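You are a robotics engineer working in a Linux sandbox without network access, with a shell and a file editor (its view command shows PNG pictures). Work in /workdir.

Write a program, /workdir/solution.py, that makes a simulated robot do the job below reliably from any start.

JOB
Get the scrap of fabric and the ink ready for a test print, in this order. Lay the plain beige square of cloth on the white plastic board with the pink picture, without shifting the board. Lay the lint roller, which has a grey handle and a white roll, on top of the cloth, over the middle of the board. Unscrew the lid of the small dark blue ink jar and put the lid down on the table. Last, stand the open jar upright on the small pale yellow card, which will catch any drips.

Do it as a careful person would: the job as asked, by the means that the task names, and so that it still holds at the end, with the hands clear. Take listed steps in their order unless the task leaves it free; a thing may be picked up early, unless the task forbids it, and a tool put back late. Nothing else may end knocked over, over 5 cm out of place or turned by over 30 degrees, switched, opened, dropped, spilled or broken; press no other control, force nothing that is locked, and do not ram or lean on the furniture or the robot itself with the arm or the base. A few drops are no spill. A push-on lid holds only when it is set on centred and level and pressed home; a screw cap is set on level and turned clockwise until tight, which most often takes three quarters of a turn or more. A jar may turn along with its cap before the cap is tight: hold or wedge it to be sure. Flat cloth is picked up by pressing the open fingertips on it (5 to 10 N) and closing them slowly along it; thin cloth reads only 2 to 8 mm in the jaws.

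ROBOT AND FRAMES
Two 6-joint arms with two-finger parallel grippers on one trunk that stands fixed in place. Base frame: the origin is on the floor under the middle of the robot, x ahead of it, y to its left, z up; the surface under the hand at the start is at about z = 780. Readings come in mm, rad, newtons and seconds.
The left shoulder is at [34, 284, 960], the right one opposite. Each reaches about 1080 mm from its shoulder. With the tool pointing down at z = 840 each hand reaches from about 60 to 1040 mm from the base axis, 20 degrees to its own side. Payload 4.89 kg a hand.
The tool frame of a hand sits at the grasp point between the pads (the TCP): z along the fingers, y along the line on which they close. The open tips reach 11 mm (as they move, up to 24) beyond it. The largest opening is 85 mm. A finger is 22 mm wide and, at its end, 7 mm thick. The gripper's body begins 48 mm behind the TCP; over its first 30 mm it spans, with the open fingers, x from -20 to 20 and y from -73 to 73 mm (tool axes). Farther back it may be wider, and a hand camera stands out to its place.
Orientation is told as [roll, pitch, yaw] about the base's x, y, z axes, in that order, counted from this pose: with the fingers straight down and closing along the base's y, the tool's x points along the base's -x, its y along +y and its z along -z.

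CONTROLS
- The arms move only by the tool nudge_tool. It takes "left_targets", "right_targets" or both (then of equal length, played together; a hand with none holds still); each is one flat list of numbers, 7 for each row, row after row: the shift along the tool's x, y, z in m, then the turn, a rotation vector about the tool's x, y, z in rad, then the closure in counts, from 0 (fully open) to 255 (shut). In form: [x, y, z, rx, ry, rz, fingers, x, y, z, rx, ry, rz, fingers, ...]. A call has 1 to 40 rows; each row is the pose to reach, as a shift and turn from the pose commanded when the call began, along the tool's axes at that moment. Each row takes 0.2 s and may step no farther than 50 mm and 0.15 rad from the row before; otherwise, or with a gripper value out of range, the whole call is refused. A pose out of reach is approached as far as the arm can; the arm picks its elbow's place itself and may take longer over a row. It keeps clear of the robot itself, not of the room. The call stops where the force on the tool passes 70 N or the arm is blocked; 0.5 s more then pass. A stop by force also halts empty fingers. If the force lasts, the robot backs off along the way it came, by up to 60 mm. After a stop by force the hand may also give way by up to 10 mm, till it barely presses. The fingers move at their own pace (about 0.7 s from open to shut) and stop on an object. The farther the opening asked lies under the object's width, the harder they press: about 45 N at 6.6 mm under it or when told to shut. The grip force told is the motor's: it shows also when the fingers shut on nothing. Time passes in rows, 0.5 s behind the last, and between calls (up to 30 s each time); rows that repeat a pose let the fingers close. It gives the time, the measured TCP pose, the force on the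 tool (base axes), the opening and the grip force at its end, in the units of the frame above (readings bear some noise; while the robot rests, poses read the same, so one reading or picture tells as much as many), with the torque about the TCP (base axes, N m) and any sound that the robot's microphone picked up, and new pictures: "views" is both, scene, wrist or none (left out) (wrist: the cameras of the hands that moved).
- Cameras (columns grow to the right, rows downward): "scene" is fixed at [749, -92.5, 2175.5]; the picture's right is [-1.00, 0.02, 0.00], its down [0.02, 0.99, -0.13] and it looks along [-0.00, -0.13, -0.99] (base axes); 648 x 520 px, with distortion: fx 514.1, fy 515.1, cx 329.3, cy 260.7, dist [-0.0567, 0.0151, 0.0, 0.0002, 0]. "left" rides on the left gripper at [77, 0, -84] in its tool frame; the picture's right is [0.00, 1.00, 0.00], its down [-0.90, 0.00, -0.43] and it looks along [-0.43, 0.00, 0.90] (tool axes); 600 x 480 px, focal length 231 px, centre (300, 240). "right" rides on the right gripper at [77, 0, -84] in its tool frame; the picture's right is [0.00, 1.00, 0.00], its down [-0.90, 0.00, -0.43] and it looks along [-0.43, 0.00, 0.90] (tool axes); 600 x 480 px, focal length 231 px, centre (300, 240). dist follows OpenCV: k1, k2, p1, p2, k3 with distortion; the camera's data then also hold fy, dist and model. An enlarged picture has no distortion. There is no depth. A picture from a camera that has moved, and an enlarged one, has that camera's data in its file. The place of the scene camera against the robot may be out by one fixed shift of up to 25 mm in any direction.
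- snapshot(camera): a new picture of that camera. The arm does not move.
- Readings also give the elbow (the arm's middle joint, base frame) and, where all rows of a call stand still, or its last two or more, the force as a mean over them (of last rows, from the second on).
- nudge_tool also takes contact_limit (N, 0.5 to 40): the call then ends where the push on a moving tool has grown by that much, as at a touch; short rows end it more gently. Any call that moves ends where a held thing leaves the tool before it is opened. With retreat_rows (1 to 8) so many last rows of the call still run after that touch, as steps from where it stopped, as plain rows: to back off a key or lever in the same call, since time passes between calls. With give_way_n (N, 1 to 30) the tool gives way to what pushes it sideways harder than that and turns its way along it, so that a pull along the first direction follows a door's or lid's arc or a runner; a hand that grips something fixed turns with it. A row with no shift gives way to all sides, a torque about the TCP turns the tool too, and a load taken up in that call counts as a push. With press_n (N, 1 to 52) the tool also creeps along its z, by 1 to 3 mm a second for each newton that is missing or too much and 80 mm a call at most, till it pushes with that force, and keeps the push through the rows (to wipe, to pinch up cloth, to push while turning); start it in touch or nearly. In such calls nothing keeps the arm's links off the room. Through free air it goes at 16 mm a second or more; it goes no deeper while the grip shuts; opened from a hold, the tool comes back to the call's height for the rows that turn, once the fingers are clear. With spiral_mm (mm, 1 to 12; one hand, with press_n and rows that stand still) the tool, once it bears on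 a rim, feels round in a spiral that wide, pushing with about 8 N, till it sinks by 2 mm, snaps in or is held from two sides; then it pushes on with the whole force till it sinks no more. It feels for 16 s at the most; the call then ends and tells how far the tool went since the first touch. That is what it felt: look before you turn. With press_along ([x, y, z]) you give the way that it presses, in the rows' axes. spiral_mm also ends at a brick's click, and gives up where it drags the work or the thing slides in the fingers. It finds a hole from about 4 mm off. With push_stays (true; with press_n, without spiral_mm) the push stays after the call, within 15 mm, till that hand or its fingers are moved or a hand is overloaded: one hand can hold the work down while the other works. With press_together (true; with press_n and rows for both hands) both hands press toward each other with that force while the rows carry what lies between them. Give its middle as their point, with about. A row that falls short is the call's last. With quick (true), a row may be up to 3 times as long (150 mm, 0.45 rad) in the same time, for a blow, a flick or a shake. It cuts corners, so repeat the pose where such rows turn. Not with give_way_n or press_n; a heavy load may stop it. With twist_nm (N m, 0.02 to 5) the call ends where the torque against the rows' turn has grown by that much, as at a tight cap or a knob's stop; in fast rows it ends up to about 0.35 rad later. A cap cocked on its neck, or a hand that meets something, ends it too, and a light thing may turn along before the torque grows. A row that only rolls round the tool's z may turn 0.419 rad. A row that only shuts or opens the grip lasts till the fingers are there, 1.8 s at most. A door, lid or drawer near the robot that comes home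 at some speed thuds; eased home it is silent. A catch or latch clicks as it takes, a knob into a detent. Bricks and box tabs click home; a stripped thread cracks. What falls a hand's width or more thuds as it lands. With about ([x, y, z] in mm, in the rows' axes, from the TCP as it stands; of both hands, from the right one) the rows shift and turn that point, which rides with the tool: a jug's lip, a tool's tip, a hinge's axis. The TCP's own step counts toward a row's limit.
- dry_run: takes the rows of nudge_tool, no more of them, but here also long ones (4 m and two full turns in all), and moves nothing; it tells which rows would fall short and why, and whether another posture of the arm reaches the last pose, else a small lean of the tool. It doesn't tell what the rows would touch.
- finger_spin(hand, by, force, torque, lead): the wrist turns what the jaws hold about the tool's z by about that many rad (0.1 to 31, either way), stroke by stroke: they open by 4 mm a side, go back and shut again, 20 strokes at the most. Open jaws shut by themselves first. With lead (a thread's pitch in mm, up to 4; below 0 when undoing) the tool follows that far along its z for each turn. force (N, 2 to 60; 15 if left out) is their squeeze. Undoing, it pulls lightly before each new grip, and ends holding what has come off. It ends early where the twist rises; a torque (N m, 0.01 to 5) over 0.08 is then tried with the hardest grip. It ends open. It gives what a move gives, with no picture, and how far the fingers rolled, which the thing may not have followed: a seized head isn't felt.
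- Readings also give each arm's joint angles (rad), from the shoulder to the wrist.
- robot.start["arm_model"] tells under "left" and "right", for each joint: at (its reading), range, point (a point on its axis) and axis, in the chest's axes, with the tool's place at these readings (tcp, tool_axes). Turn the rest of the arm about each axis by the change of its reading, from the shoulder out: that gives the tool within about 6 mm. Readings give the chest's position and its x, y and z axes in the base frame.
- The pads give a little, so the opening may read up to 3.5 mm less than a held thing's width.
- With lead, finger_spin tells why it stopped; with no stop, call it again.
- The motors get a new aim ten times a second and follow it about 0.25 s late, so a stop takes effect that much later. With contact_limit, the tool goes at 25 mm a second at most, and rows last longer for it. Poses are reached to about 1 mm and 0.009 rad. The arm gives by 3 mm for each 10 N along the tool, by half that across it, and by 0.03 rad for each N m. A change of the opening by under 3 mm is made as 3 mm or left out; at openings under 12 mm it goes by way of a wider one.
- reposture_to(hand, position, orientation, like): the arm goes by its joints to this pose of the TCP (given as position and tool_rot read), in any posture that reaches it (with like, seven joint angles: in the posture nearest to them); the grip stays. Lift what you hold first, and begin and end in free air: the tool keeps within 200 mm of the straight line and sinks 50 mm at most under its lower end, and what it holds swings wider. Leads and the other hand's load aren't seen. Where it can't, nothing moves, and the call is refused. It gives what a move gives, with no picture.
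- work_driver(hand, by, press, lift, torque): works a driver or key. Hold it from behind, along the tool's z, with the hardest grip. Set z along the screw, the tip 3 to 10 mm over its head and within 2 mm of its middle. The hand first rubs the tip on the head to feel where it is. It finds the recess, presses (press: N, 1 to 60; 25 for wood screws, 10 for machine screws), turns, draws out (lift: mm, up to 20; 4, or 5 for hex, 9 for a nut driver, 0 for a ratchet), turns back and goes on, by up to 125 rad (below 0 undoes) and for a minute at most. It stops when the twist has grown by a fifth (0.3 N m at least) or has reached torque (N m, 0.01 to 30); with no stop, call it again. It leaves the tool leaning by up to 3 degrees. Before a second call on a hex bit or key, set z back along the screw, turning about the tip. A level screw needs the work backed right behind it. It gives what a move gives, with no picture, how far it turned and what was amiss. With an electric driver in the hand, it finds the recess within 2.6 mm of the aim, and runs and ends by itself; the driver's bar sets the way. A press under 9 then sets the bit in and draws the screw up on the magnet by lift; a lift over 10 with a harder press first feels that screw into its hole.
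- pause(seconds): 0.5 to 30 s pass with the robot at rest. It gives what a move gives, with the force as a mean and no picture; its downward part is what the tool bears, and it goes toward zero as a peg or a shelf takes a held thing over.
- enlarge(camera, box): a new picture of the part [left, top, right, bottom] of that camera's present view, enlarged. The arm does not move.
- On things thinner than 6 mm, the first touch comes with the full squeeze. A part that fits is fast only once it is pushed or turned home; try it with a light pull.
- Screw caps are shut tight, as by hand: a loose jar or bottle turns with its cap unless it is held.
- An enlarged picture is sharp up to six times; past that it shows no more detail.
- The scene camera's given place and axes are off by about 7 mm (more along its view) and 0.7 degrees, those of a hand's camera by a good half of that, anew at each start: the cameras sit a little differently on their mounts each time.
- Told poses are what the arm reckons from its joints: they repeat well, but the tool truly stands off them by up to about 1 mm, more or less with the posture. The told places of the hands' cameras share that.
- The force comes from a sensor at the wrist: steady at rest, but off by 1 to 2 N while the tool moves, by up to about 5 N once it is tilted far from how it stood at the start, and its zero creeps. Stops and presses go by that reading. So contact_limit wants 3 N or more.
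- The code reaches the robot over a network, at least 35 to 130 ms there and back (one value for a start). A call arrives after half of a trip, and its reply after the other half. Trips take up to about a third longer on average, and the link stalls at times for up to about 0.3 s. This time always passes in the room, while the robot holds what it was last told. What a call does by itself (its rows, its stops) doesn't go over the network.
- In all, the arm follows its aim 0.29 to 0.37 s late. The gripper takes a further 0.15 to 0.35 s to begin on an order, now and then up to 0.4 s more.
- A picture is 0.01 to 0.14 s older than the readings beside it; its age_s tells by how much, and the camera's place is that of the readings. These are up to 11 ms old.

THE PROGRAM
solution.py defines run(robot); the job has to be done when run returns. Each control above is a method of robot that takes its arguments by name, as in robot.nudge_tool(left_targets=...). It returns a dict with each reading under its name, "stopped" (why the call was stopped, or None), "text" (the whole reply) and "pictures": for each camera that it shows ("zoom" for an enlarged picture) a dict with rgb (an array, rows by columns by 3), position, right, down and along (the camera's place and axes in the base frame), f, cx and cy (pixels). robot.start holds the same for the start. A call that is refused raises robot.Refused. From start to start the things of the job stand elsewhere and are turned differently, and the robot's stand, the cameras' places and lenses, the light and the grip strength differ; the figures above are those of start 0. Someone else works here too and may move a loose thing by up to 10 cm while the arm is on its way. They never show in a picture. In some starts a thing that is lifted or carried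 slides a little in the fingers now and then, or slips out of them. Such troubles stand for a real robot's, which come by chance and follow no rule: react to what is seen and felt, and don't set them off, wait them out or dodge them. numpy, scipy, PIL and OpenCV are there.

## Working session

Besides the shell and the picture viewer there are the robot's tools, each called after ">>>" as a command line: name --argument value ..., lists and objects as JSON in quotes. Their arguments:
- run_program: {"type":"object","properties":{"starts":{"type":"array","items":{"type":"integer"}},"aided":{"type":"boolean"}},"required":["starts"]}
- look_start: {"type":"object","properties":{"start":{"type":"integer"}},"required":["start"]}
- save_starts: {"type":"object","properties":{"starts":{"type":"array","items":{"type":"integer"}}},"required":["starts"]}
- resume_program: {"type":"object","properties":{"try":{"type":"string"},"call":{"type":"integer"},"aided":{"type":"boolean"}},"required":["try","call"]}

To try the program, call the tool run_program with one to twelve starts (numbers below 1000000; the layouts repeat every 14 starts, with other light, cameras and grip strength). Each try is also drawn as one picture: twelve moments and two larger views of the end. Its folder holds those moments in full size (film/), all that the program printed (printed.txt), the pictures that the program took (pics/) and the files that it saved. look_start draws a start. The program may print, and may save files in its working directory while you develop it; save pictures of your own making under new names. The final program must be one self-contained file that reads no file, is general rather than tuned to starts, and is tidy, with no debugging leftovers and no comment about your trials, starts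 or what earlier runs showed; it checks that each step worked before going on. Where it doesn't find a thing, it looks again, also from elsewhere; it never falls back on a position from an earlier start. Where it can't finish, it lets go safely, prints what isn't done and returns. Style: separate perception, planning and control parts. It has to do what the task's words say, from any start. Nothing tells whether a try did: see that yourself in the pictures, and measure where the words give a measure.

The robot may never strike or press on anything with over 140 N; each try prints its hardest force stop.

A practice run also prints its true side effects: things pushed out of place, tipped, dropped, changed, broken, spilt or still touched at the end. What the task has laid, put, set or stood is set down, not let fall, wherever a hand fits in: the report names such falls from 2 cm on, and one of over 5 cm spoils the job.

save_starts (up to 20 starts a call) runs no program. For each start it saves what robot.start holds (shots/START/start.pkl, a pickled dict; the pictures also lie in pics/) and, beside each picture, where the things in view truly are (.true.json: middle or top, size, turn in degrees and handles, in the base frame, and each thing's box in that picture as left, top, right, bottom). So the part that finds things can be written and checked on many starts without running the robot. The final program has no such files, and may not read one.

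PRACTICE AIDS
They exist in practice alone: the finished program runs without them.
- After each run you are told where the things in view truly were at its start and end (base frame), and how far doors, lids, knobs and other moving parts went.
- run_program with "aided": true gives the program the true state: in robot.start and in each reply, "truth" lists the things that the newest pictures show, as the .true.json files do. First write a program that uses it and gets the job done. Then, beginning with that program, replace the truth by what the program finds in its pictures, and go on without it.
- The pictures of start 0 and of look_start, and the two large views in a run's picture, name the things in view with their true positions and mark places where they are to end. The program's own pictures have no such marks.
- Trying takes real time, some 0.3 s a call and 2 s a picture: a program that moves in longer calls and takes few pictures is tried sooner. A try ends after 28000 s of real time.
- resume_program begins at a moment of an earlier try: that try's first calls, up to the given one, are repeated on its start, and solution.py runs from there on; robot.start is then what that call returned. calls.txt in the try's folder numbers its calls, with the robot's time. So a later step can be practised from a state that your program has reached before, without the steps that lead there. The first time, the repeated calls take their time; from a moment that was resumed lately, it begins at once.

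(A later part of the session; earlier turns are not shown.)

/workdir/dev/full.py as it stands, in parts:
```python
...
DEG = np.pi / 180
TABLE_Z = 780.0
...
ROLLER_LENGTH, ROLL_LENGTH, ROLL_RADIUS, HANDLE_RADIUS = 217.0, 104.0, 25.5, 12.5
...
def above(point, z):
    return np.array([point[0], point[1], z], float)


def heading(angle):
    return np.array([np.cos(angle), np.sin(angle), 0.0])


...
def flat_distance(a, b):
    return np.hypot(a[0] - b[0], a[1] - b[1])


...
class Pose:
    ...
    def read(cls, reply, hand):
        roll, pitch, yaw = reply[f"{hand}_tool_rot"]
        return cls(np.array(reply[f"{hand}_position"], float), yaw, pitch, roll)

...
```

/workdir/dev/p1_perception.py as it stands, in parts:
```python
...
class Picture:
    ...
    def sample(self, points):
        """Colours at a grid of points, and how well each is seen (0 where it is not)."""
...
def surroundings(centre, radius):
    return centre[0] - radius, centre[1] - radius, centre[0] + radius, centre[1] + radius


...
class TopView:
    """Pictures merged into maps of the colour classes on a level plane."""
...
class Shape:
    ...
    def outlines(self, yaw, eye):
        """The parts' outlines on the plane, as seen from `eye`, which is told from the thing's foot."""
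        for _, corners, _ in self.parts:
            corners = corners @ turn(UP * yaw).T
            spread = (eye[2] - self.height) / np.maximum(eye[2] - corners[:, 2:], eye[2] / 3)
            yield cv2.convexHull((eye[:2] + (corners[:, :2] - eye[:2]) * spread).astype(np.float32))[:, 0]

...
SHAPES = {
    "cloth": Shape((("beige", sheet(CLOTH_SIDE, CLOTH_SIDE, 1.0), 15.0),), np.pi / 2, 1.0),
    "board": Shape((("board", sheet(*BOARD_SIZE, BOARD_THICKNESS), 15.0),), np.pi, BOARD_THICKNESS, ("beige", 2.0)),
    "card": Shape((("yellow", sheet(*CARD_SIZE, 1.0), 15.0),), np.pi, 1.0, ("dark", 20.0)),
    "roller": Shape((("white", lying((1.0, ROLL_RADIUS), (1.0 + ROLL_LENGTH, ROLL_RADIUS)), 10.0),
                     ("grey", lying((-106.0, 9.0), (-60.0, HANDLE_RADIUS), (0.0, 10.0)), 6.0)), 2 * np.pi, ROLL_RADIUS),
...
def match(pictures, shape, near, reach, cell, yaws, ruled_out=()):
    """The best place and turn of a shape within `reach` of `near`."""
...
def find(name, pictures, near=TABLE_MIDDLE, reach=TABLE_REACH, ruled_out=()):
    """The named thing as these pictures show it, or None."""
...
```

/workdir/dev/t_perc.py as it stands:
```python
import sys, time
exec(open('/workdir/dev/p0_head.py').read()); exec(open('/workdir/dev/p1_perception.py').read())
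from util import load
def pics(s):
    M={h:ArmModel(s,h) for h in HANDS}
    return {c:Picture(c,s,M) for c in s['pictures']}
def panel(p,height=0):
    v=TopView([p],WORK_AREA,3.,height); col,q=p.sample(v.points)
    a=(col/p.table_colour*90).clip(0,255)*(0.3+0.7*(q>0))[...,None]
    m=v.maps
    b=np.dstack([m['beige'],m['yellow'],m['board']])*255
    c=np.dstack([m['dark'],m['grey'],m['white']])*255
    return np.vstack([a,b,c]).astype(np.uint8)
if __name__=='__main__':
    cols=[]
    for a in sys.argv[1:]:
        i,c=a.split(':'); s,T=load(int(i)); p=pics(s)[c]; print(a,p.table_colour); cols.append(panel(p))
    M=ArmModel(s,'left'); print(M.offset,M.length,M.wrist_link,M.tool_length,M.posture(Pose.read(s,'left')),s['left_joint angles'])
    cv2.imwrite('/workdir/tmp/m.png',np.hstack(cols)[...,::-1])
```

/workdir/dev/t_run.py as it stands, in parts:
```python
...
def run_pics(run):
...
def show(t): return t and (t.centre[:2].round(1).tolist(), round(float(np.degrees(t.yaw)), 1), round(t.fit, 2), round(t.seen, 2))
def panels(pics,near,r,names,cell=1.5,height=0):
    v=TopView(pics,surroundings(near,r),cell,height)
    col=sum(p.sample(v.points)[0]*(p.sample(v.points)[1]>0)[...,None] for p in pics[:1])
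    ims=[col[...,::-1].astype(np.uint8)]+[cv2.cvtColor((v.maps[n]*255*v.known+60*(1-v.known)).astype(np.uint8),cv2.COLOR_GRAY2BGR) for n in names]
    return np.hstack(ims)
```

```bash
cd /workdir/dev; cat p4_job.py; cat dbg.py; cat t_run.py; cat build.sh
```

```text
# ----------------------------------------------------------------- the job

class Lookout:
    """Keeps track of where the things are, and looks again, from elsewhere, when one is not there."""
    VIEW_DISTANCE = {"cloth": 470.0, "board": 470.0, "card": 340.0, "roller": 320.0, "jar": 300.0, "lid": 300.0}
    SEARCH_SPOTS = [np.array([x, y, 0.0]) for x, y in product((550.0, 900.0), (-330.0, -50.0, 230.0))]

    def __init__(self, arms):
        self.arms = arms
        self.places = {}
        self.pictures = []

    def forget_pictures(self):
        self.pictures = []

    def take(self, camera):
        self.pictures.append(self.arms.picture(camera))
        return self.pictures[-1]

    def overview(self):
        self.arms.park(*HANDS)
        return self.take("scene")

    def take_stock(self, names):
        scene = self.overview()
        for name in names:
            self.places[name] = find(name, [scene])

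    def look_at(self, point, distance):
        """A picture of this point from the hand that gets over it best, or None if neither does."""
        poses = {hand: camera_pose(self.arms.models[hand], point, distance) for hand in HANDS}
        costs = {hand: 1000 * abs(pose.pitch) + flat_distance(pose.point, self.arms.pose(hand).point)
                 for hand, pose in poses.items() if pose}
        if not costs:
            return None
        hand = min(costs, key=costs.get)
        self.arms.park(*(other for other in HANDS if other != hand))
        if np.linalg.norm(poses[hand].point - self.arms.pose(hand).point) > 25:
            self.arms.travel({hand: poses[hand]})
        return self.take(hand)

    def locate(self, name):
        """The thing's place, from a close picture that shows it well."""
        ruled_out = [self.places["jar"].centre] if name == "lid" else []
        for guess in self._guesses(name, ruled_out):
            thing = self._close_look(name, guess, ruled_out)
            if thing:
                self.places[name] = thing
                return thing
            ruled_out.append(guess)
        raise Setback(f"the {name} was not found")

    def _guesses(self, name, ruled_out):
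        if self.places.get(name):
            yield self.places[name].centre
        scene = self.overview()
        for _ in range(2):
            thing = find(name, [scene], ruled_out=ruled_out)
            if thing:
                yield thing.centre
        for spot in self.SEARCH_SPOTS:
            picture = self.look_at(spot, 450.0)
            thing = picture and find(name, [picture], spot, 300.0, ruled_out)
            if thing:
                yield thing.centre

    def _close_look(self, name, guess, ruled_out):
        thing = None
        for _ in range(3):
            picture = self.look_at(guess, self.VIEW_DISTANCE[name])
            thing = picture and find(name, [picture], guess, 150.0, ruled_out)
            if not thing or flat_distance(thing.centre, guess) < 50:
                break
            guess = thing.centre
        return thing

    def confirm(self, name, cameras):
        """Look once more from where the hands are; it is a setback if the thing is no longer in its place."""
        before = self.places[name]
        thing = find(name, [self.take(camera) for camera in cameras], before.centre, 130.0)
        self.places[name] = thing or before
        period = SHAPES[name].period
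        turned = thing and period and abs(wrap(thing.yaw - before.yaw, period)) > 8 * DEG
        if not thing or turned or flat_distance(thing.centre, before.centre) > 22:
            raise Setback(f"the {name} is no longer where it was")
        return thing

    def obstacles(self, but=None, classes=("solid",)):
        """Points of all that may stand up from the table, leaving out the named thing."""
        points = patches(self.pictures or [self.take("scene")], classes)
        if "bright" not in classes:
            points = outside_board(points, self.places["board"])
        if self.places["roller"] and but != "roller":
            points = np.vstack([points, np.linspace(*roller_ends(self.places["roller"]), 12)[:, :2]])
        if but:
            thing = self.places[but]
            line = roller_ends(thing) if but == "roller" else (thing.centre, thing.centre)
            points = points[distances_to_line(points, *line) > (40.0 if but == "roller" else 72.0)]
        return points


class Job:
    """The steps of the job. Each begins by looking, so that it can be begun again after a setback."""
    ATTEMPTS = 6

    def __init__(self, robot):
        self.robot = robot
        self.models = {hand: ArmModel(robot.start, hand) for hand in HANDS}
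        self.arms = Arms(robot, self.models)
        self.lookout = Lookout(self.arms)
        self.cleared_area = None
        self.jar_open = False
        self.lid_is_down = False

    def run(self):
        steps = [("lay the cloth on the board", self.cloth_is_laid, self.lay_cloth),
                 ("lay the roller on the cloth", self.roller_is_laid, self.lay_roller),
                 ("unscrew the lid and put it down", self.lid_is_off, self.take_lid_off),
                 ("stand the jar on the card", self.jar_is_on_card, self.stand_jar_on_card)]
        self.lookout.take_stock(("cloth", "board", "roller", "jar", "card"))
        while steps and self.accomplish(*steps[0]):
            print("done:", steps.pop(0)[0])
        self.arms.park(*HANDS)
        for name, _, _ in steps:
            print("NOT done:", name)

    def accomplish(self, name, is_done, act):
        for attempt in range(self.ATTEMPTS + 1):
            try:
                self.lookout.forget_pictures()
                if is_done():
                    return True
                if attempt < self.ATTEMPTS:
                    act()
            except (Setback, self.robot.Refused) as setback:
                print(f"setback ({name}): {setback}")
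                self.let_go()
        return False

    def let_go(self):
        """Set down whatever the hands hold, open them and draw them back."""
        arms = self.arms
        for hand in reversed(HANDS):
            pose = arms.pose(hand)
            if arms.opening[hand] == SHUT and arms.width(hand) > 1.2:
                arms.touch_down(hand, pose.point[2] - TABLE_Z - FINGERTIP + 4)
            if arms.pose(hand).point[2] < TRAVEL_Z - 30 or arms.opening[hand] == SHUT:
                arms.release(hand, min(OPEN, max(arms.width(hand) + 25, PINCH_OPENING)))

    # The cloth

    def cloth_is_laid(self):
        board, cloth = self.lookout.locate("board"), self.lookout.locate("cloth")
        self.cleared_area = self.cleared_area or cloth
        along, across, _ = np.abs((cloth.centre - board.centre) @ turn(UP * board.yaw))
        return along < 55 and across < 30 and abs(wrap(cloth.yaw - board.yaw, np.pi / 2)) < 15 * DEG

    def lay_cloth(self):
        lookout = self.lookout
        obstacles = lookout.obstacles()
        hold = lifted(self.pinch_cloth())
        self.carry_cloth([hold], 32.0)
        for _ in range(3):
            target = plan_laying(self.models, lookout.places["board"], hold.span)
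            hanging, ahead, *down = draping(target)
            rise = carry_height(obstacles, hold.edge(), hanging.edge(), 30.0) - LOW_CARRY
            over = [stage.moved(0, HANGING_Z + rise) for stage in (hold, hanging)] if rise else []
            self.carry_cloth([*over, hanging], 32.0)
            hold = hanging
            try:
                lookout.confirm("board", HANDS)
                break
            except Setback as setback:
                print(f"{setback}; aiming anew")
        self.carry_cloth([ahead], 18.0, smooth=False)
        self.carry_cloth(down, 4.0, smooth=False)
        self.spread_and_release(down[-1])
        lookout.places["cloth"] = Thing(target.middle, target.facing)

    def pinch_cloth(self):
        arms, lookout = self.arms, self.lookout
        hold = plan_pinch(self.models, lookout.places["cloth"])
        arms.travel(hold.moved(0, TABLE_Z + HOVER).poses(), PINCH_OPENING)
        lookout.confirm("cloth", HANDS)
        hold = fit_pinch_to_edges(hold, dict(zip(HANDS, lookout.pictures[-2:])))
        arms.go({hand: [pose] for hand, pose in hold.moved(0, TABLE_Z + 30).poses().items()})
        arms.reach_in(hold.moved(0, TABLE_Z + 6).poses())
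        arms.set_jaws(HANDS, *[PINCH_OPENING] * 5, press_n=7.0)
        arms.set_jaws(HANDS, *np.linspace(PINCH_OPENING, 14.0, 8)[1:], SHUT, press_n=7.0)
        self.check_cloth_is_held()
        hold = replace(hold, span=hold.span - CLOTH_SLACK)
        self.carry_cloth([hold.moved(-5, TABLE_Z + 30)], 10.0, smooth=False)
        return hold

    def check_cloth_is_held(self):
        if not all(1.2 < self.arms.width(hand) < 12 for hand in HANDS):
            raise Setback("the cloth is not in both hands")

    def carry_cloth(self, holds, step, smooth=True):
        self.arms.go({hand: [hold.pose(hand) for hold in holds] for hand in HANDS}, step=step, smooth=smooth)
        self.check_cloth_is_held()

    def spread_and_release(self, hold):
        """Undo the pinch: the inner fingers stay put while the outer ones stroke the fold flat."""
        arms = self.arms
        stages = [(hold.moved(share * PINCH_OPENING / 2, hold.middle[2] - 2 * share), share * PINCH_OPENING)
                  for share in np.linspace(0, 1, 9)[1:]]
        arms.play({hand: [(stage.pose(hand), opening) for stage, opening in stages] for hand in HANDS})
        arms.go({hand: [arms.pose(hand).shifted(50 * UP)] for hand in HANDS}, step=15.0)

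    # Things that one hand moves

    def pick_up(self, name, transfer, widths):
        """Grip a thing, with a last look from just above it."""
        arms, lookout, hand = self.arms, self.lookout, transfer.hand
        arms.park(*(other for other in HANDS if other != hand))
        before = lookout.places[name]
        arms.travel({hand: transfer.pick.backed(HOVER)}, transfer.opening)
        thing = lookout.confirm(name, [hand])
        pick = transfer.pick.shifted(thing.centre - before.centre)
        arms.go({hand: [pick.backed(70.0)]})
        arms.reach_in({hand: pick})
        arms.grip(hand, *widths)

    def carry(self, name, transfer, height):
        """Lift what the hand holds, take it over its place and set it down there."""
        arms, hand = self.arms, transfer.hand
        width, start, over = arms.width(hand), arms.pose(hand), transfer.place.shifted(height * UP)
        try:
            for goal, step in ((start.shifted(height * UP), 12.0), (over, 30.0), (transfer.place.shifted(LOW_CARRY * UP), 20.0)):
                if np.linalg.norm(goal.point - arms.pose(hand).point) > 4:
                    arms.go({hand: [self.models[hand].drawn_in(goal)]}, step=step, smooth=True)
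                if arms.width(hand) < width - 8:
                    raise Setback(f"the {name} left the fingers")
            arms.touch_down(hand, LOW_CARRY + 8)
        finally:
            thing = self.lookout.places[name]
            swing = arms.pose(hand).yaw - start.yaw
            centre = arms.pose(hand).point + turn(UP * swing) @ (thing.centre - start.point)
            self.lookout.places[name] = Thing(above(centre, 0.0), thing.yaw + swing)
        arms.release(hand, min(OPEN, width + 28))

    # The roller

    def roller_is_laid(self):
        board, roller = self.lookout.locate("board"), self.lookout.locate("roller")
        return flat_distance(roller.centre, board.centre) < 35

    def lay_roller(self):
        lookout = self.lookout
        roller, obstacles = lookout.places["roller"], lookout.obstacles(but="roller")
        transfer = plan_roller(self.models, roller, lookout.places["board"].centre, obstacles)
        laid = Thing(lookout.places["board"].centre, roller.yaw + transfer.place.yaw - transfer.pick.yaw)
        height = carry_height(obstacles, roller_ends(roller), roller_ends(laid), ROLL_RADIUS + 10)
        self.pick_up("roller", transfer, (12.0, 60.0))
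        self.carry("roller", transfer, height)

    # The jar and its lid

    def move_jar(self, goal, place_yaw=None):
        jar, obstacles = self.lookout.places["jar"], self.lookout.obstacles(but="jar")
        transfer = plan_upright(self.models, jar.centre, goal, JAR_GRIP_Z, obstacles, place_yaw)
        height = carry_height(obstacles, [jar.centre] * 2, [goal] * 2, JAR_RADIUS + 30)
        self.pick_up("jar", transfer, (55.0, 68.0))
        self.carry("jar", transfer, height)

    def lid_is_off(self):
        lookout = self.lookout
        jar = lookout.locate("jar")
        self.jar_open = jar_is_open(lookout.pictures[-1], jar)
        return self.jar_open and bool(lookout.locate("lid")) and self.lid_is_down

    def take_lid_off(self):
        lookout, area = self.lookout, self.cleared_area
        lookout.look_at(area.centre, 400.0)
        occupied = lookout.obstacles(but="jar", classes=("solid", "bright"))
        if self.jar_open:
            spot = lookout.places["jar"].centre
        else:
            spot = free_spot(occupied, area, area.centre + [30.0, -30.0, 0.0], 90.0)
        card = lookout.places["card"].centre if lookout.places["card"] else spot
        lid_spot = free_spot(occupied, area, spot + [-90.0, -70.0, 0.0], 55.0, [(spot, card, 110.0)])
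        self.move_jar(spot, HOLDER_YAW - np.pi / 2)
        self.hold_jar(spot)
        self.unscrew()
        self.put_lid_down(lid_spot)

    def hold_jar(self, spot):
        arms, hold = self.arms, holder_pose(spot)
        arms.travel({"right": Pose(above(spot - 60 * heading(HOLDER_YAW), TRAVEL_Z + 30), HOLDER_YAW)})
        arms.travel({"left": hold.backed(HOVER).at_height(TRAVEL_Z)})
        arms.go({"left": [hold.backed(HOVER), hold.backed(60.0)]}, step=25.0)
        self.lookout.confirm("jar", ["right"])
        arms.reach_in({"left": hold}, limit=8.0)
        arms.grip("left", 55.0, 68.0)
        self.lookout.places["jar"] = Thing(spot)

    def unscrew(self):
        """Turn the lid in short strokes, which keep clear of the other hand, until a light pull meets nothing."""
        arms, stroke, rise, loose = self.arms, 60 * DEG, 0.5, 2 * LID_RADIUS + 14
        seat = Pose(above(self.lookout.places["jar"].centre, LID_GRIP_Z), HOLDER_YAW - stroke / 2)
        arms.go({"right": [seat.at_height(TRAVEL_Z), seat.backed(25.0)]}, opening=loose)
        arms.reach_in({"right": seat})
        for count in range(16):
            arms.grip("right", 46.0, 58.0)
            turned = replace(seat, yaw=seat.yaw + stroke).shifted(rise * UP)
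            arms.go({"right": [turned]})
            if count >= 2 and self.lid_comes_away():
                return
            arms.set_jaws(["right"], loose)
            seat = seat.shifted(rise * UP) if count < 6 else seat
            arms.go({"right": [seat]})
        raise Setback("the lid does not come off")

    def lid_comes_away(self):
        arms = self.arms
        before, pose = arms.lifting_force("right"), arms.pose("right")
        stopped = arms.move({"right": [pose.shifted(5 * UP)]}, step=1.5, rest=2, contact_limit=9.0)
        return not stopped and before - arms.lifting_force("right") < 3.0

    def put_lid_down(self, spot):
        arms = self.arms
        clear = arms.pose("right").at_height(LID_GRIP_Z + LID_HEIGHT + 10)
        arms.go({"right": [clear]}, step=6.0)
        over = replace(clear, point=above(spot, clear.point[2]))
        self.lookout.places["lid"] = Thing(spot)
        arms.go({"right": [over, over.at_height(TABLE_Z + FINGERTIP + 12)]}, step=25.0, smooth=True)
        if arms.width("right") < 40:
            raise Setback("the lid left the fingers")
        arms.touch_down("right", 18.0)
        arms.release("right", 2 * LID_RADIUS + 18)
        self.lid_is_down = True
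        arms.release("left", OPEN)

    def jar_is_on_card(self):
        card, jar = self.lookout.locate("card"), self.lookout.locate("jar")
        own = np.abs((jar.centre - card.centre) @ turn(UP * card.yaw))[:2]
        return bool(np.all(own < np.array(CARD_SIZE) / 2 - JAR_RADIUS - 3))

    def stand_jar_on_card(self):
        self.move_jar(self.lookout.places["card"].centre)


def run(robot):
    Job(robot).run()


# ---- development shim
import pickle, traceback
class _Spy:
    def __init__(s, r): s.r = r; s.start = r.start; s.Refused = r.Refused; s.n = 0; s.log = open('log.txt', 'w'); s.truth = {}; s.pics = []; s.last = r.start
    def __getattr__(s, k):
        def f(**kw):
            s.n += 1
            rep = getattr(s.r, k)(**kw)
            for t in rep.get('truth') or []: s.truth[t['name']] = t
            who = [fr.name for fr in traceback.extract_stack()[:-1] if fr.name not in ('play', 'move', 'go', 'run', 'accomplish', '<module>', '<listcomp>')][-3:]
            if k == 'snapshot':
                s.pics.append((s.n, kw['camera'], {**s.last, **rep}))
                print(s.n, 'snap', kw['camera'], '/'.join(who), file=s.log)
            else:
                s.last = rep
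                o = {a: b for a, b in kw.items() if 'targets' not in a}
                line = f"{s.n} t={rep['clock']} {'/'.join(who)} {o or ''}"
                for h in HANDS:
                    if h + '_targets' in kw:
                        line += f" |{h[0]} {rep[h+'_position']} rpy{np.degrees(rep[h+'_tool_rot']).round().astype(int).tolist()} F{rep[h+'_ft_force']} w{rep[h+'_width']} g{rep[h+'_gripper_force']}"
                extra = [l for l in rep['text'].split('\n') if not l.startswith(('left_', 'right_', 'clock', 'chest')) and 'joints allow' not in l]
                print(line, extra or '', file=s.log)
            s.log.flush()
            return rep
        return f
_find = find
_TN = {'cloth': 'calico square', 'board': 'plastic board', 'card': 'swatch card', 'roller': 'lint roller', 'jar': 'ink jar', 'lid': 'ink jar lid'}
def find(name, pictures, *a, **k):
    t = _find(name, pictures, *a, **k); T = _spy.truth.get(_TN[name])
    print('      find', name, [p.camera for p in pictures], t and (t.centre[:2].round(1).tolist(), round(float(np.degrees(t.yaw)), 1), round(t.fit, 2), round(t.seen, 2)), T and ('TRUE', T['centre'], T.get('yaw'), T.get('tilt'), T.get('lies_open')), file=_spy.log)
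    return t
def run(robot):
    global _spy
    _spy = _Spy(robot)
    try: Job(_spy).run()
    finally:
        for n, c, rep in _spy.pics:
            p = rep['pictures'][c]; rep['pictures'] = {c: {**p, 'rgb': cv2.imencode('.png', p['rgb'])[1]}}
        pickle.dump((robot.start['arm_model'], _spy.pics), open('pics.pkl', 'wb'))
exec(open('/workdir/dev/p0_head.py').read()+open('/workdir/dev/p1_perception.py').read())
import pickle,sys,time
np.set_printoptions(precision=2, suppress=True, linewidth=200)
def run_pics(run):
    am,pics=pickle.load(open(f'/workdir/runs/{run}/pics.pkl','rb')); out={}
    for n,c,rep in pics:
        rep['pictures'][c]['rgb']=cv2.imdecode(rep['pictures'][c]['rgb'],1)
        M={h:ArmModel({**rep,'arm_model':am},h) for h in HANDS}
        out[n]=(c,rep,M)
    class L(dict):
        def __missing__(s,n): s[n]=Picture(*out[n]); return s[n]
    l=L(); l.all=out; return l
def show(t): return t and (t.centre[:2].round(1).tolist(), round(float(np.degrees(t.yaw)), 1), round(t.fit, 2), round(t.seen, 2))
def panels(pics,near,r,names,cell=1.5,height=0):
    v=TopView(pics,surroundings(near,r),cell,height)
    col=sum(p.sample(v.points)[0]*(p.sample(v.points)[1]>0)[...,None] for p in pics[:1])
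    ims=[col[...,::-1].astype(np.uint8)]+[cv2.cvtColor((v.maps[n]*255*v.known+60*(1-v.known)).astype(np.uint8),cv2.COLOR_GRAY2BGR) for n in names]
    return np.hstack(ims)
#!/bin/bash
cd /workdir/dev
cat p0_head.py p1_perception.py p2_planning.py p3_control.py p4_job.py > full.py
cat full.py "$@" > ../solution.py
python3 -m py_compile ../solution.py && wc -l ../solution.py
```

```bash
cd /workdir/dev; sed -n 30,70p ../runs/013_start2/log.txt | cut -c1-260; cat > x.py <<'E'
exec(open('t_run.py').read())
P=run_pics('013_start2')
p=P[31]
near=np.array([929,-205,0.])
im=panels([p],near,170,['white','grey','beige'],1.0,ROLL_RADIUS)
raw=cv2.resize(P.all[31][1]['pictures'][p.camera]['rgb'][...,::-1],(425,340))
cv2.imwrite('/tmp/a.png',np.hstack([raw,im]))
print(show(find('roller',[p],near,130.)))
E
python3 x.py
```

```text
21 t=62.9 _run_code/lay_cloth/spread_and_release  |l [557.5, -89.6, 804.0] rpy[0, 0, -79] F[-1.3, -0.8, 1.7] w50.1 g0.7 |r [598.7, -324.6, 804.2] rpy[0, 0, -80] F[0.2, 0.2, 0.6] w50.1 g0.3 
22 t=64.4 _run_code/lay_cloth/spread_and_release  |l [557.4, -89.6, 854.4] rpy[0, 0, -79] F[-0.4, 0.3, -0.7] w49.5 g0.1 |r [598.7, -324.9, 854.3] rpy[0, 0, -80] F[0.3, 0.3, -0.5] w50.1 g0.1 
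23 t=69.4 look_at/park/travel  |l [402.2, 599.6, 1022.7] rpy[0, 0, 0] F[-0.5, 0.0, 0.1] w85.2 g0.0 
24 t=74.3 _close_look/look_at/travel  |r [486.3, -208.4, 1164.0] rpy[0, 0, 26] F[0.7, 0.1, -0.2] w85.2 g0.0 
25 snap right look_at/take/picture
      find board ['right'] ([462.7, -227.3], -80.0, 0.95, 0.27) ('TRUE', [464.0, -223.0, 781.0], -170.0, 0, None)
26 snap right look_at/take/picture
      find cloth ['right'] ([469.8, -234.2], 8.4, 0.86, 1.0) ('TRUE', [472.0, -228.0, 783.0], None, None, 1.0)
27 snap right look_at/take/picture
      find board ['right'] ([463.8, -228.2], -80.0, 0.95, 0.27) ('TRUE', [464.0, -223.0, 781.0], -170.0, 0, None)
28 t=79.4 _close_look/look_at/travel  |r [909.3, -246.9, 1014.4] rpy[0, -20, 12] F[0.3, 1.1, -0.9] w85.2 g0.1 
29 snap right look_at/take/picture
      find roller ['right'] ([930.4, -213.6], -58.4, 0.81, 1.0) ('TRUE', [929.0, -205.0, 806.0], -58.0, 0, None)
30 t=86.1 lay_roller/pick_up/travel  |r [916.1, -189.7, 908.7] rpy[0, 0, -59] F[0.1, 0.3, 0.7] w62.1 g0.1 
31 snap right confirm/take/picture
      find roller ['right'] ([943.1, -232.1], -58.4, 0.53, 0.88) ('TRUE', [929.0, -205.0, 806.0], -58.0, 0, None)
32 t=91.5 let_go/release/set_jaws  |r [916.1, -189.8, 908.5] rpy[0, 0, -58] F[0.1, -0.2, 0.7] w85.2 g0.2 
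33 t=93.0 _run_code/let_go/release  |r [913.9, -189.8, 982.9] rpy[0, 0, -58] F[0.4, 0.3, 0.2] w85.2 g0.0 ['right hand out of reach, approached as far as the arm can: row 4 (row 4: joint 3 at its end (1 is at the shoulder); short by 26.0 mm and 0.0 rad)']
([941.5, -229.7], -58.4, 0.52, 0.9)
```

View /tmp/a.png

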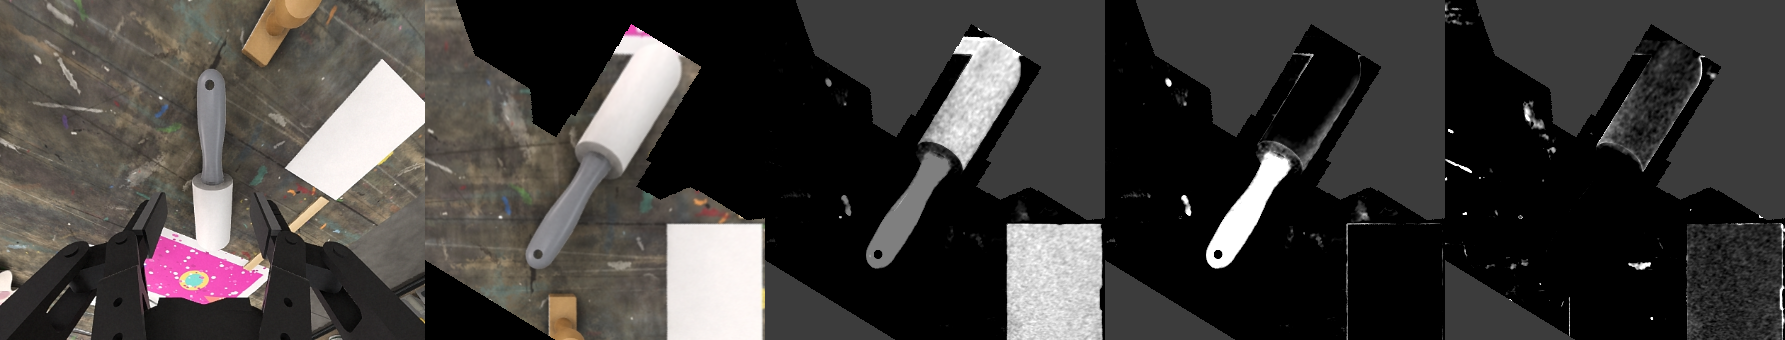

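```bash
cd /workdir/dev; cat > x.py <<'E'
exec(open('t_run.py').read())
P=run_pics('013_start2')
p=P[31]
near=np.array([929,-205,0.])
sh=SHAPES['roller']
for d in range(-10,35,5):
    c=near+d*heading(-58*DEG)
    print(d,show(match([p],sh,c,2.,1.0,[-58*DEG])))
eye=p.position-above(near,TABLE_Z)
print(eye)
v=TopView([p],surroundings(near,170),1.0,ROLL_RADIUS)
col=p.sample(v.points)[0][...,::-1].astype(np.uint8).copy()
for o in sh.outlines(-58*DEG,eye): cv2.polylines(col,[(o+170).astype(np.int32)],True,(0,0,255),1)
cv2.imwrite('/tmp/a.png',cv2.resize(col,None,fx=2,fy=2))
print(p.table_colour, p.sample(np.array([[[960,-250,806.]]]))[0])
E
python3 x.py
```

```text
-10 ([922.6, -197.6], -58.0, 0.31, 1.0)
-5 ([924.4, -202.7], -58.0, 0.36, 1.0)
0 ([927.3, -206.7], -58.0, 0.39, 1.0)
5 ([930.2, -210.7], -58.0, 0.43, 1.0)
10 ([933.0, -214.8], -58.0, 0.46, 0.99)
15 ([935.9, -218.8], -58.0, 0.46, 0.97)
20 ([937.7, -223.8], -58.0, 0.5, 0.94)
25 ([940.6, -227.8], -58.0, 0.51, 0.91)
30 ([943.5, -231.9], -58.0, 0.52, 0.88)
[-52.3  80.5 212.7]
[97.09 91.01 81.46] [[[227.52 223.87 222.35]]]
```

View /tmp/a.png

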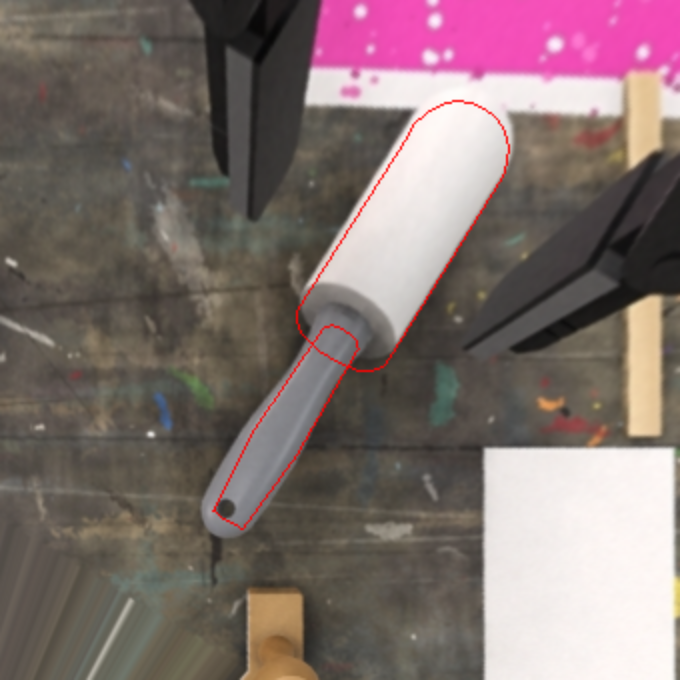

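```bash
cd /workdir/dev; for s in 5 6 7; do grep -B1 "find card" ../runs/013_start$s/log.txt | grep -v '^--' | paste - - | cut -c1-200 | head -5; echo; done; cat ../runs/013_start7/log.txt | sed -n 30,62p | cut -c1-250
```

```text
      find jar ['scene'] ([788.6, 70.6], 0.0, 0.77, 1.0) ('TRUE', [794.0, 67.0, 819.0], -90.0, 0, None)	      find card ['scene'] ([782.2, 305.6], 13.4, 0.91, 1.0) ('TRUE', [792.0, 289.0, 781.0], -166
113 snap left look_at/take/picture	      find card ['left'] ([792.5, 287.3], 13.4, 0.91, 1.0) ('TRUE', [792.0, 289.0, 781.0], -166.0, 0, None)
127 snap left look_at/take/picture	      find card ['left'] None ('TRUE', [792.0, 289.0, 781.0], -166.0, 0, None)
129 snap scene overview/take/picture	      find card ['scene'] None ('TRUE', [792.0, 289.0, 781.0], -166.0, 0, None)
      find card ['scene'] None ('TRUE', [792.0, 289.0, 781.0], -166.0, 0, None)	131 snap right look_at/take/picture

      find jar ['scene'] ([806.1, 2.8], 0.0, 0.81, 1.0) ('TRUE', [794.0, 24.0, 819.0], -90.0, 0, None)	      find card ['scene'] ([794.2, 270.9], -90.0, 0.89, 0.96) ('TRUE', [787.0, 291.0, 781.0], -90
105 snap left look_at/take/picture	      find card ['left'] ([793.3, 292.3], -90.8, 0.94, 1.0) ('TRUE', [787.0, 291.0, 781.0], -90.0, 0, None)
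119 snap left look_at/take/picture	      find card ['left'] None ('TRUE', [787.0, 291.0, 781.0], -90.0, 0, None)
121 snap scene overview/take/picture	      find card ['scene'] None ('TRUE', [787.0, 291.0, 781.0], -90.0, 0, None)
      find card ['scene'] None ('TRUE', [787.0, 291.0, 781.0], -90.0, 0, None)	123 snap right look_at/take/picture

      find jar ['scene'] ([751.0, 26.4], 0.0, 0.84, 1.0) ('TRUE', [744.0, 22.0, 819.0], -90.0, 0, None)	      find card ['scene'] ([751.6, 332.2], 57.4, 0.91, 0.97) ('TRUE', [749.0, 320.0, 781.0], 57.
117 snap left look_at/take/picture	      find card ['left'] ([750.6, 321.1], 55.8, 0.83, 1.0) ('TRUE', [749.0, 320.0, 781.0], 57.0, 0, None)
131 snap left look_at/take/picture	      find card ['left'] None ('TRUE', [749.0, 320.0, 781.0], 57.0, 0, None)
133 snap scene overview/take/picture	      find card ['scene'] None ('TRUE', [749.0, 320.0, 781.0], 57.0, 0, None)
      find card ['scene'] None ('TRUE', [749.0, 320.0, 781.0], 57.0, 0, None)	135 snap right look_at/take/picture

21 t=58.1 _run_code/lay_cloth/spread_and_release  |l [744.9, -185.6, 805.5] rpy[0, -16, -108] F[-0.9, -0.1, 8.1] w50.4 g1.1 |r [671.4, -409.1, 803.7] rpy[0, 0, -108] F[-1.1, 0.0, 3.2] w50.1 g0.1 
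22 t=59.6 _run_code/lay_cloth/spread_and_release  |l [745.4, -185.3, 851.1] rpy[0, -16, -108] F[1.2, -0.5, -0.7] w50.1 g0.1 |r [671.9, -409.6, 852.6] rpy[0, 0, -108] F[-0.3, -0.8, -0.1] w50.1 g0.1 
23 t=65.8 look_at/park/travel  |l [401.3, 599.9, 1021.8] rpy[0, 0, 0] F[0.2, 0.0, 0.5] w84.8 g0.0 
24 t=70.7 _close_look/look_at/travel  |r [634.9, -258.9, 1163.2] rpy[0, 0, 16] F[0.4, -0.2, 0.4] w85.1 g0.0 
25 snap right look_at/take/picture
      find board ['right'] ([596.7, -263.3], -18.4, 0.85, 0.29) ('TRUE', [605.0, -266.0, 781.0], 73.0, 0, None)
26 snap right look_at/take/picture
      find cloth ['right'] ([595.8, -262.2], -21.6, 0.8, 1.0) ('TRUE', [608.0, -266.0, 783.0], None, None, 1.0)
27 snap right look_at/take/picture
      find board ['right'] ([595.8, -264.2], -18.4, 0.86, 0.29) ('TRUE', [605.0, -266.0, 781.0], 73.0, 0, None)
28 t=75.6 _close_look/look_at/travel  |r [991.7, -287.0, 1015.7] rpy[0, -20, 8] F[-1.4, -0.8, 1.5] w85.1 g0.0 
29 snap right look_at/take/picture
      find roller ['right'] ([1022.7, -281.6], 173.4, 0.77, 1.0) ('TRUE', [1031.0, -284.0, 806.0], 175.0, 0, None)
30 t=78.5 lay_roller/pick_up/travel  |r [976.2, -275.6, 907.6] rpy[0, -10, -6] F[-1.2, -0.2, 1.1] w85.1 g0.0 
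31 snap right confirm/take/picture
      find roller ['right'] ([1022.4, -280.7], 174.2, 0.69, 1.0) ('TRUE', [1031.0, -284.0, 806.0], 175.0, 0, None)
32 t=82.9 _run_code/lay_roller/pick_up  |r [979.8, -276.5, 877.5] rpy[0, -10, -7] F[-0.6, -0.7, 1.4] w85.1 g0.1 
33 t=85.5 lay_roller/pick_up/reach_in {'contact_limit': 6.0} |r [986.7, -276.1, 841.4] rpy[1, -10, -7] F[0.4, -0.4, 2.5] w85.1 g0.4 ["stopped in row 9 (right hand): the force on the tool changed by as much as was asked; the commanded pose now lies on
34 t=86.6 let_go/release/set_jaws  |r [986.2, -276.8, 841.4] rpy[1, -10, -7] F[0.5, -0.1, 3.5] w85.1 g0.3 
35 t=88.3 _run_code/let_go/release  |r [968.5, -274.5, 938.5] rpy[0, -10, -6] F[-0.6, -0.9, 0.6] w85.1 g0.2 
36 t=91.8 _close_look/look_at/travel  |r [623.6, -255.9, 1164.2] rpy[0, 0, 16] F[-0.2, -1.1, 1.2] w85.1 g0.0 
37 snap right look_at/take/picture
      find board ['right'] ([597.0, -265.0], -18.4, 0.85, 0.29) ('TRUE', [605.0, -266.0, 781.0], 73.0, 0, None)
38 t=95.9 _close_look/look_at/travel  |r [982.6, -288.4, 1014.2] rpy[0, -20, 8] F[-2.0, -2.0, 0.9] w85.1 g0.1 
39 snap right look_at/take/picture
      find roller ['right'] ([1072.7, -232.8], -176.8, 0.73, 1.0) ('TRUE', [1080.0, -234.0, 806.0], -177.0, 0, None)
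40 t=99.4 _close_look/look_at/travel  |r [994.8, -247.0, 1005.7] rpy[0, -30, 10] F[-1.6, -1.4, 1.7] w85.1 g0.1 
41 snap right look_at/take/picture
      find roller ['right'] ([1071.1, -231.9], -177.6, 0.68, 1.0) ('TRUE', [1080.0, -234.0, 806.0], -177.0, 0, None)
42 t=104.5 lay_roller/pick_up/travel  |r [981.3, -235.0, 901.9] rpy[0, -20, 3] F[-1.1, -0.5, 0.8] w85.1 g0.0 
43 snap right confirm/take/picture
      find roller ['right'] ([1071.4, -231.7], -177.6, 0.58, 1.0) ('TRUE', [1080.0, -234.0, 806.0], -177.0, 0, None)
44 t=109.6 _run_code/lay_roller/pick_up  |r [991.8, -235.0, 875.2] rpy[0, -20, 2] F[-0.5, -0.9, 1.5] w85.1 g0.0 
```

```bash
cd /workdir/dev; cat > x.py <<'E'
exec(open('t_run.py').read())
rows=[]
for run,n,near in (('013_start5',127,(792,289)),('013_start6',119,(787,291)),('013_start7',131,(749,320)),('011_start0',119,None)):
    P=run_pics(run); p=P[n]
    if near is None:
        near=find('jar',[p]).centre[:2]
    near=np.array([*near,0.])
    rows.append(panels([p],near,130,['yellow','dark','white','beige'],1.0,1))
    print(p.table_colour)
    for d in ((55,0),(-55,0),(0,55),(0,-55),(40,0),(-40,0),(0,40),(0,-40)):
        c=p.sample(np.array([[[near[0]+d[0],near[1]+d[1],781.]]]))[0][0,0]
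        r,g,b=np.log((c+4)/(p.table_colour+4)); print('   ',d,c.round(),'yel %.2f red %.2f lev %.2f'%(g-b,r-g,np.exp(g)))
cv2.imwrite('/tmp/a.png',np.vstack(rows))
E
python3 x.py
```

```text
[107.25 101.02  85.94]
    (55, 0) [193. 186. 147.] yel 0.07 red -0.02 lev 1.80
    (-55, 0) [205. 197. 157.] yel 0.07 red -0.02 lev 1.91
    (0, 55) [95. 85. 66.] yel 0.08 red 0.05 lev 0.85
    (0, -55) [196. 190. 159.] yel 0.02 red -0.03 lev 1.85
    (40, 0) [ 20.  44. 105.] yel -0.97 red -0.75 lev 0.46
    (-40, 0) [195. 186. 148.] yel 0.07 red -0.01 lev 1.81
    (0, 40) [166. 157. 125.] yel 0.06 red -0.01 lev 1.53
    (0, -40) [208. 200. 165.] yel 0.04 red -0.02 lev 1.95
[126.5  117.43 100.12]
    (55, 0) [230. 218. 188.] yel -0.01 red -0.02 lev 1.83
    (-55, 0) [111. 114. 113.] yel -0.15 red -0.10 lev 0.97
    (0, 55) [220. 205. 163.] yel 0.08 red -0.01 lev 1.72
    (0, -55) [254. 249. 201.] yel 0.06 red -0.05 lev 2.08
    (40, 0) [ 12.  40. 101.] yel -1.02 red -1.07 lev 0.36
    (-40, 0) [238. 222. 176.] yel 0.08 red -0.01 lev 1.86
    (0, 40) [183. 170. 133.] yel 0.09 red -0.00 lev 1.43
    (0, -40) [252. 236. 190.] yel 0.06 red -0.01 lev 1.98
[95.13 94.48 84.32]
    (55, 0) [171. 170. 144.] yel 0.05 red 0.00 lev 1.77
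    (-55, 0) [194. 193. 159.] yel 0.08 red -0.00 lev 2.00
    (0, 55) [165. 164. 136.] yel 0.07 red -0.00 lev 1.71
    (0, -55) [205. 203. 167.] yel 0.09 red 0.00 lev 2.11
    (40, 0) [ 9. 36. 95.] yel -1.02 red -1.15 lev 0.41
    (-40, 0) [184. 181. 150.] yel 0.07 red 0.01 lev 1.88
    (0, 40) [138. 136. 110.] yel 0.09 red 0.01 lev 1.42
    (0, -40) [190. 190. 158.] yel 0.07 red -0.00 lev 1.97Traceback (most recent call last):
  File "/workdir/dev/x.py", line 6, in <module>
    near=find('jar',[p]).centre[:2]
         ^^^^^^^^^^^^^^^^^^^^^^
AttributeError: 'NoneType' object has no attribute 'centre'
```

View /tmp/a.png

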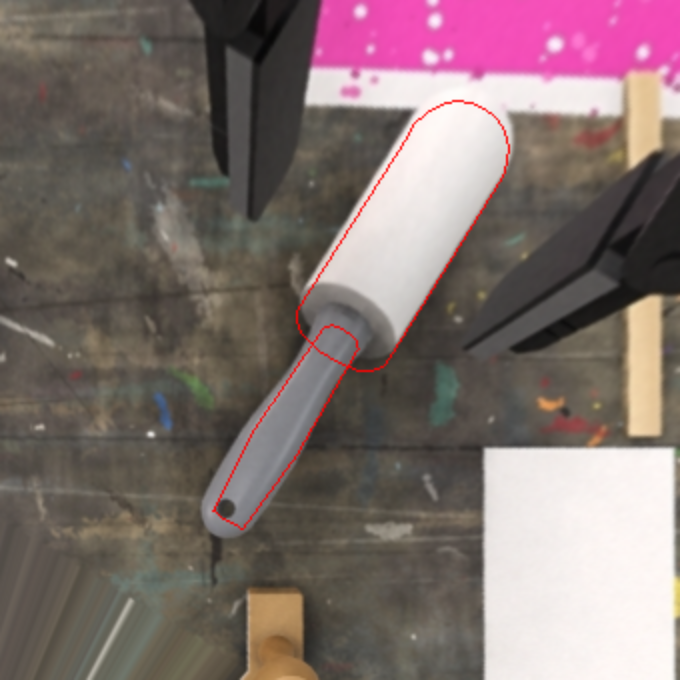

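```bash
cd /workdir/dev; cat t_eval.py; cat > t_reg.py <<'E'
# usage: t_reg.py names runglob  : replays logged finds of hand cameras against truth
exec(open('/workdir/dev/t_run.py').read())
import re,glob,os,ast
names=sys.argv[1].split(','); rng=np.random.default_rng(0)
stats={}
for d in sorted(sum((glob.glob('/workdir/runs/'+g) for g in sys.argv[2:]),[])):
    if not os.path.exists(d+'/pics.pkl'): continue
    run=os.path.basename(d); P=run_pics(run); snaps=[]; cnt={}
    for line in open(d+'/log.txt'):
        m=re.match(r'(\d+) snap (\w+) (\S+)',line)
        if m: snaps.append((int(m[1]),m[2],m[3])); continue
        m=re.match(r"\s+find (\w+) (\[.*?\]) (None|\(.*?\)) (\('TRUE'.*\))",line)
        if not m or m[1] not in names: continue
        name=m[1]; cams=ast.literal_eval(m[2]); T=ast.literal_eval(m[4])
        if cams==['scene']: continue
        ns=[s[0] for s in snaps[-len(cams):]]
        true=np.array([*T[1][:2],0.])
        if any(np.hypot(*(P.all[n][1]['pictures'][P.all[n][0]]['position'][:2]-true[:2]))>330 for n in ns): continue
        kind=snaps[-1][2].split('/')[0]
        cnt[name,kind]=cnt.get((name,kind),0)+1
        if cnt[name,kind]>3: continue
        t=find(name,[P[n] for n in ns],true+[*rng.uniform(-25,25,2),0],130.)
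        e=t and flat_distance(t.centre,true)
        stats.setdefault((name,kind),[]).append((np.nan,np.nan,np.nan) if not t else (e,t.fit,t.seen))
        if not t or e>15 or t.fit<0.6: print(run,ns,name,kind,show(t),T[1:],e and round(e))
for k,v in stats.items():
    v=np.array(v); print(k,len(v),'miss',np.isnan(v[:,0]).sum(),'err med/max',np.nanmedian(v[:,0]).round(1),np.nanmax(v[:,0]).round(1),'fit min/med',np.nanmin(v[:,1]).round(2),np.nanmedian(v[:,1]).round(2),'seen min',np.nanmin(v[:,2]).round(2))
E
time python3 t_reg.py roller,card '013_*' '012_*' '011_*'
```

```text
from t_perc import *
res={}
def rec(k,i,f,t,yaw=None,per=None):
    if f is None: print('MISS',k,i); return
    e=f.centre[:2]-np.array(t['centre'][:2]); dy=0 if per is None else np.degrees(wrap(f.yaw-np.radians(yaw),per))
    res.setdefault(k,[]).append((i,*e,np.hypot(*e),dy,f.fit,f.seen))
t0=time.time()
for i in range(int(sys.argv[1]),60,int(sys.argv[2])):
    s,T=load(i); P=pics(s); sc=P['scene']
    t=T['lint roller']; rec('roller',i,find('roller',[sc]),t,t['yaw'],2*np.pi)
    t=T['ink jar']; rec('jar',i,find('jar',[sc]),t)
    t=T['swatch card']; rec('card',i,find('card',[sc]),t,t['yaw'],np.pi)
    t=T['plastic board']; rec('board',i,find('board',[sc]),t,t['yaw']+90,np.pi)
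    if 'calico square' in T: t=T['calico square']; rec('cloth',i,find('cloth',[sc]),t,-1,np.pi/2)
print((time.time()-t0)/60)
for k,v in res.items():
    v=np.array(v); print(k,'err pct50/90/max',np.percentile(v[:,3],[50,90,100]),'mean',np.median(v[:,1:3],0),'yaw',np.percentile(abs(v[:,4]),[50,100]),'fit',np.percentile(v[:,5],[0,10,50]),'seen',np.percentile(v[:,6],[0,50]))
    bad=v[v[:,3]>55]
    if len(bad): print(bad)
011_start0 [119] card look_at None ([835.0, 167.0, 781.0], 149.0, 0, None) None
013_start1 [115] card look_at ([813.8, 126.6], -80.8, 0.58, 0.48) ([816.0, 129.0, 781.0], -81.0, 0, None) 3
013_start10 [32] roller confirm ([918.1, -210.2], -153.4, 0.53, 1.0) ([925.0, -209.0, 806.0], -153.0, 0, None) 7
013_start13 [137] card look_at ([863.7, 257.6], -0.0, 0.54, 0.4) ([862.0, 262.0, 781.0], 0.0, 0, None) 5
013_start2 [31] roller confirm ([943.0, -231.9], -58.4, 0.53, 0.89) ([929.0, -205.0, 806.0], -58.0, 0, None) 30
013_start4 [130] card look_at ([793.8, 208.6], -7.6, 0.59, 0.45) ([798.0, 212.0, 781.0], -7.0, 0, None) 5
013_start5 [127] card look_at None ([792.0, 289.0, 781.0], -166.0, 0, None) None
013_start6 [31] roller confirm ([945.2, -223.5], -127.6, 0.52, 1.0) ([950.0, -216.0, 806.0], -128.0, 0, None) 9
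013_start6 [119] card look_at None ([787.0, 291.0, 781.0], -90.0, 0, None) None
013_start7 [43] roller confirm ([1070.0, -232.7], -177.4, 0.58, 1.0) ([1080.0, -234.0, 806.0], -177.0, 0, None) 10
013_start7 [131] card look_at None ([749.0, 320.0, 781.0], 57.0, 0, None) None
013_start8 [31] roller confirm ([845.1, -178.5], -15.0, 0.7, 0.98) ([829.0, -173.0, 806.0], -15.0, 0, None) 17
('roller', 'look_at') 30 miss 0 err med/max 7.1 13.2 fit min/med 0.68 0.79 seen min 1.0
('roller', 'confirm') 18 miss 0 err med/max 8.6 30.3 fit min/med 0.52 0.73 seen min 0.68
('card', 'look_at') 29 miss 4 err med/max 4.6 6.9 fit min/med 0.54 0.85 seen min 0.35
real	1m37.942s
user	1m31.334s
sys	0m0.560s
```

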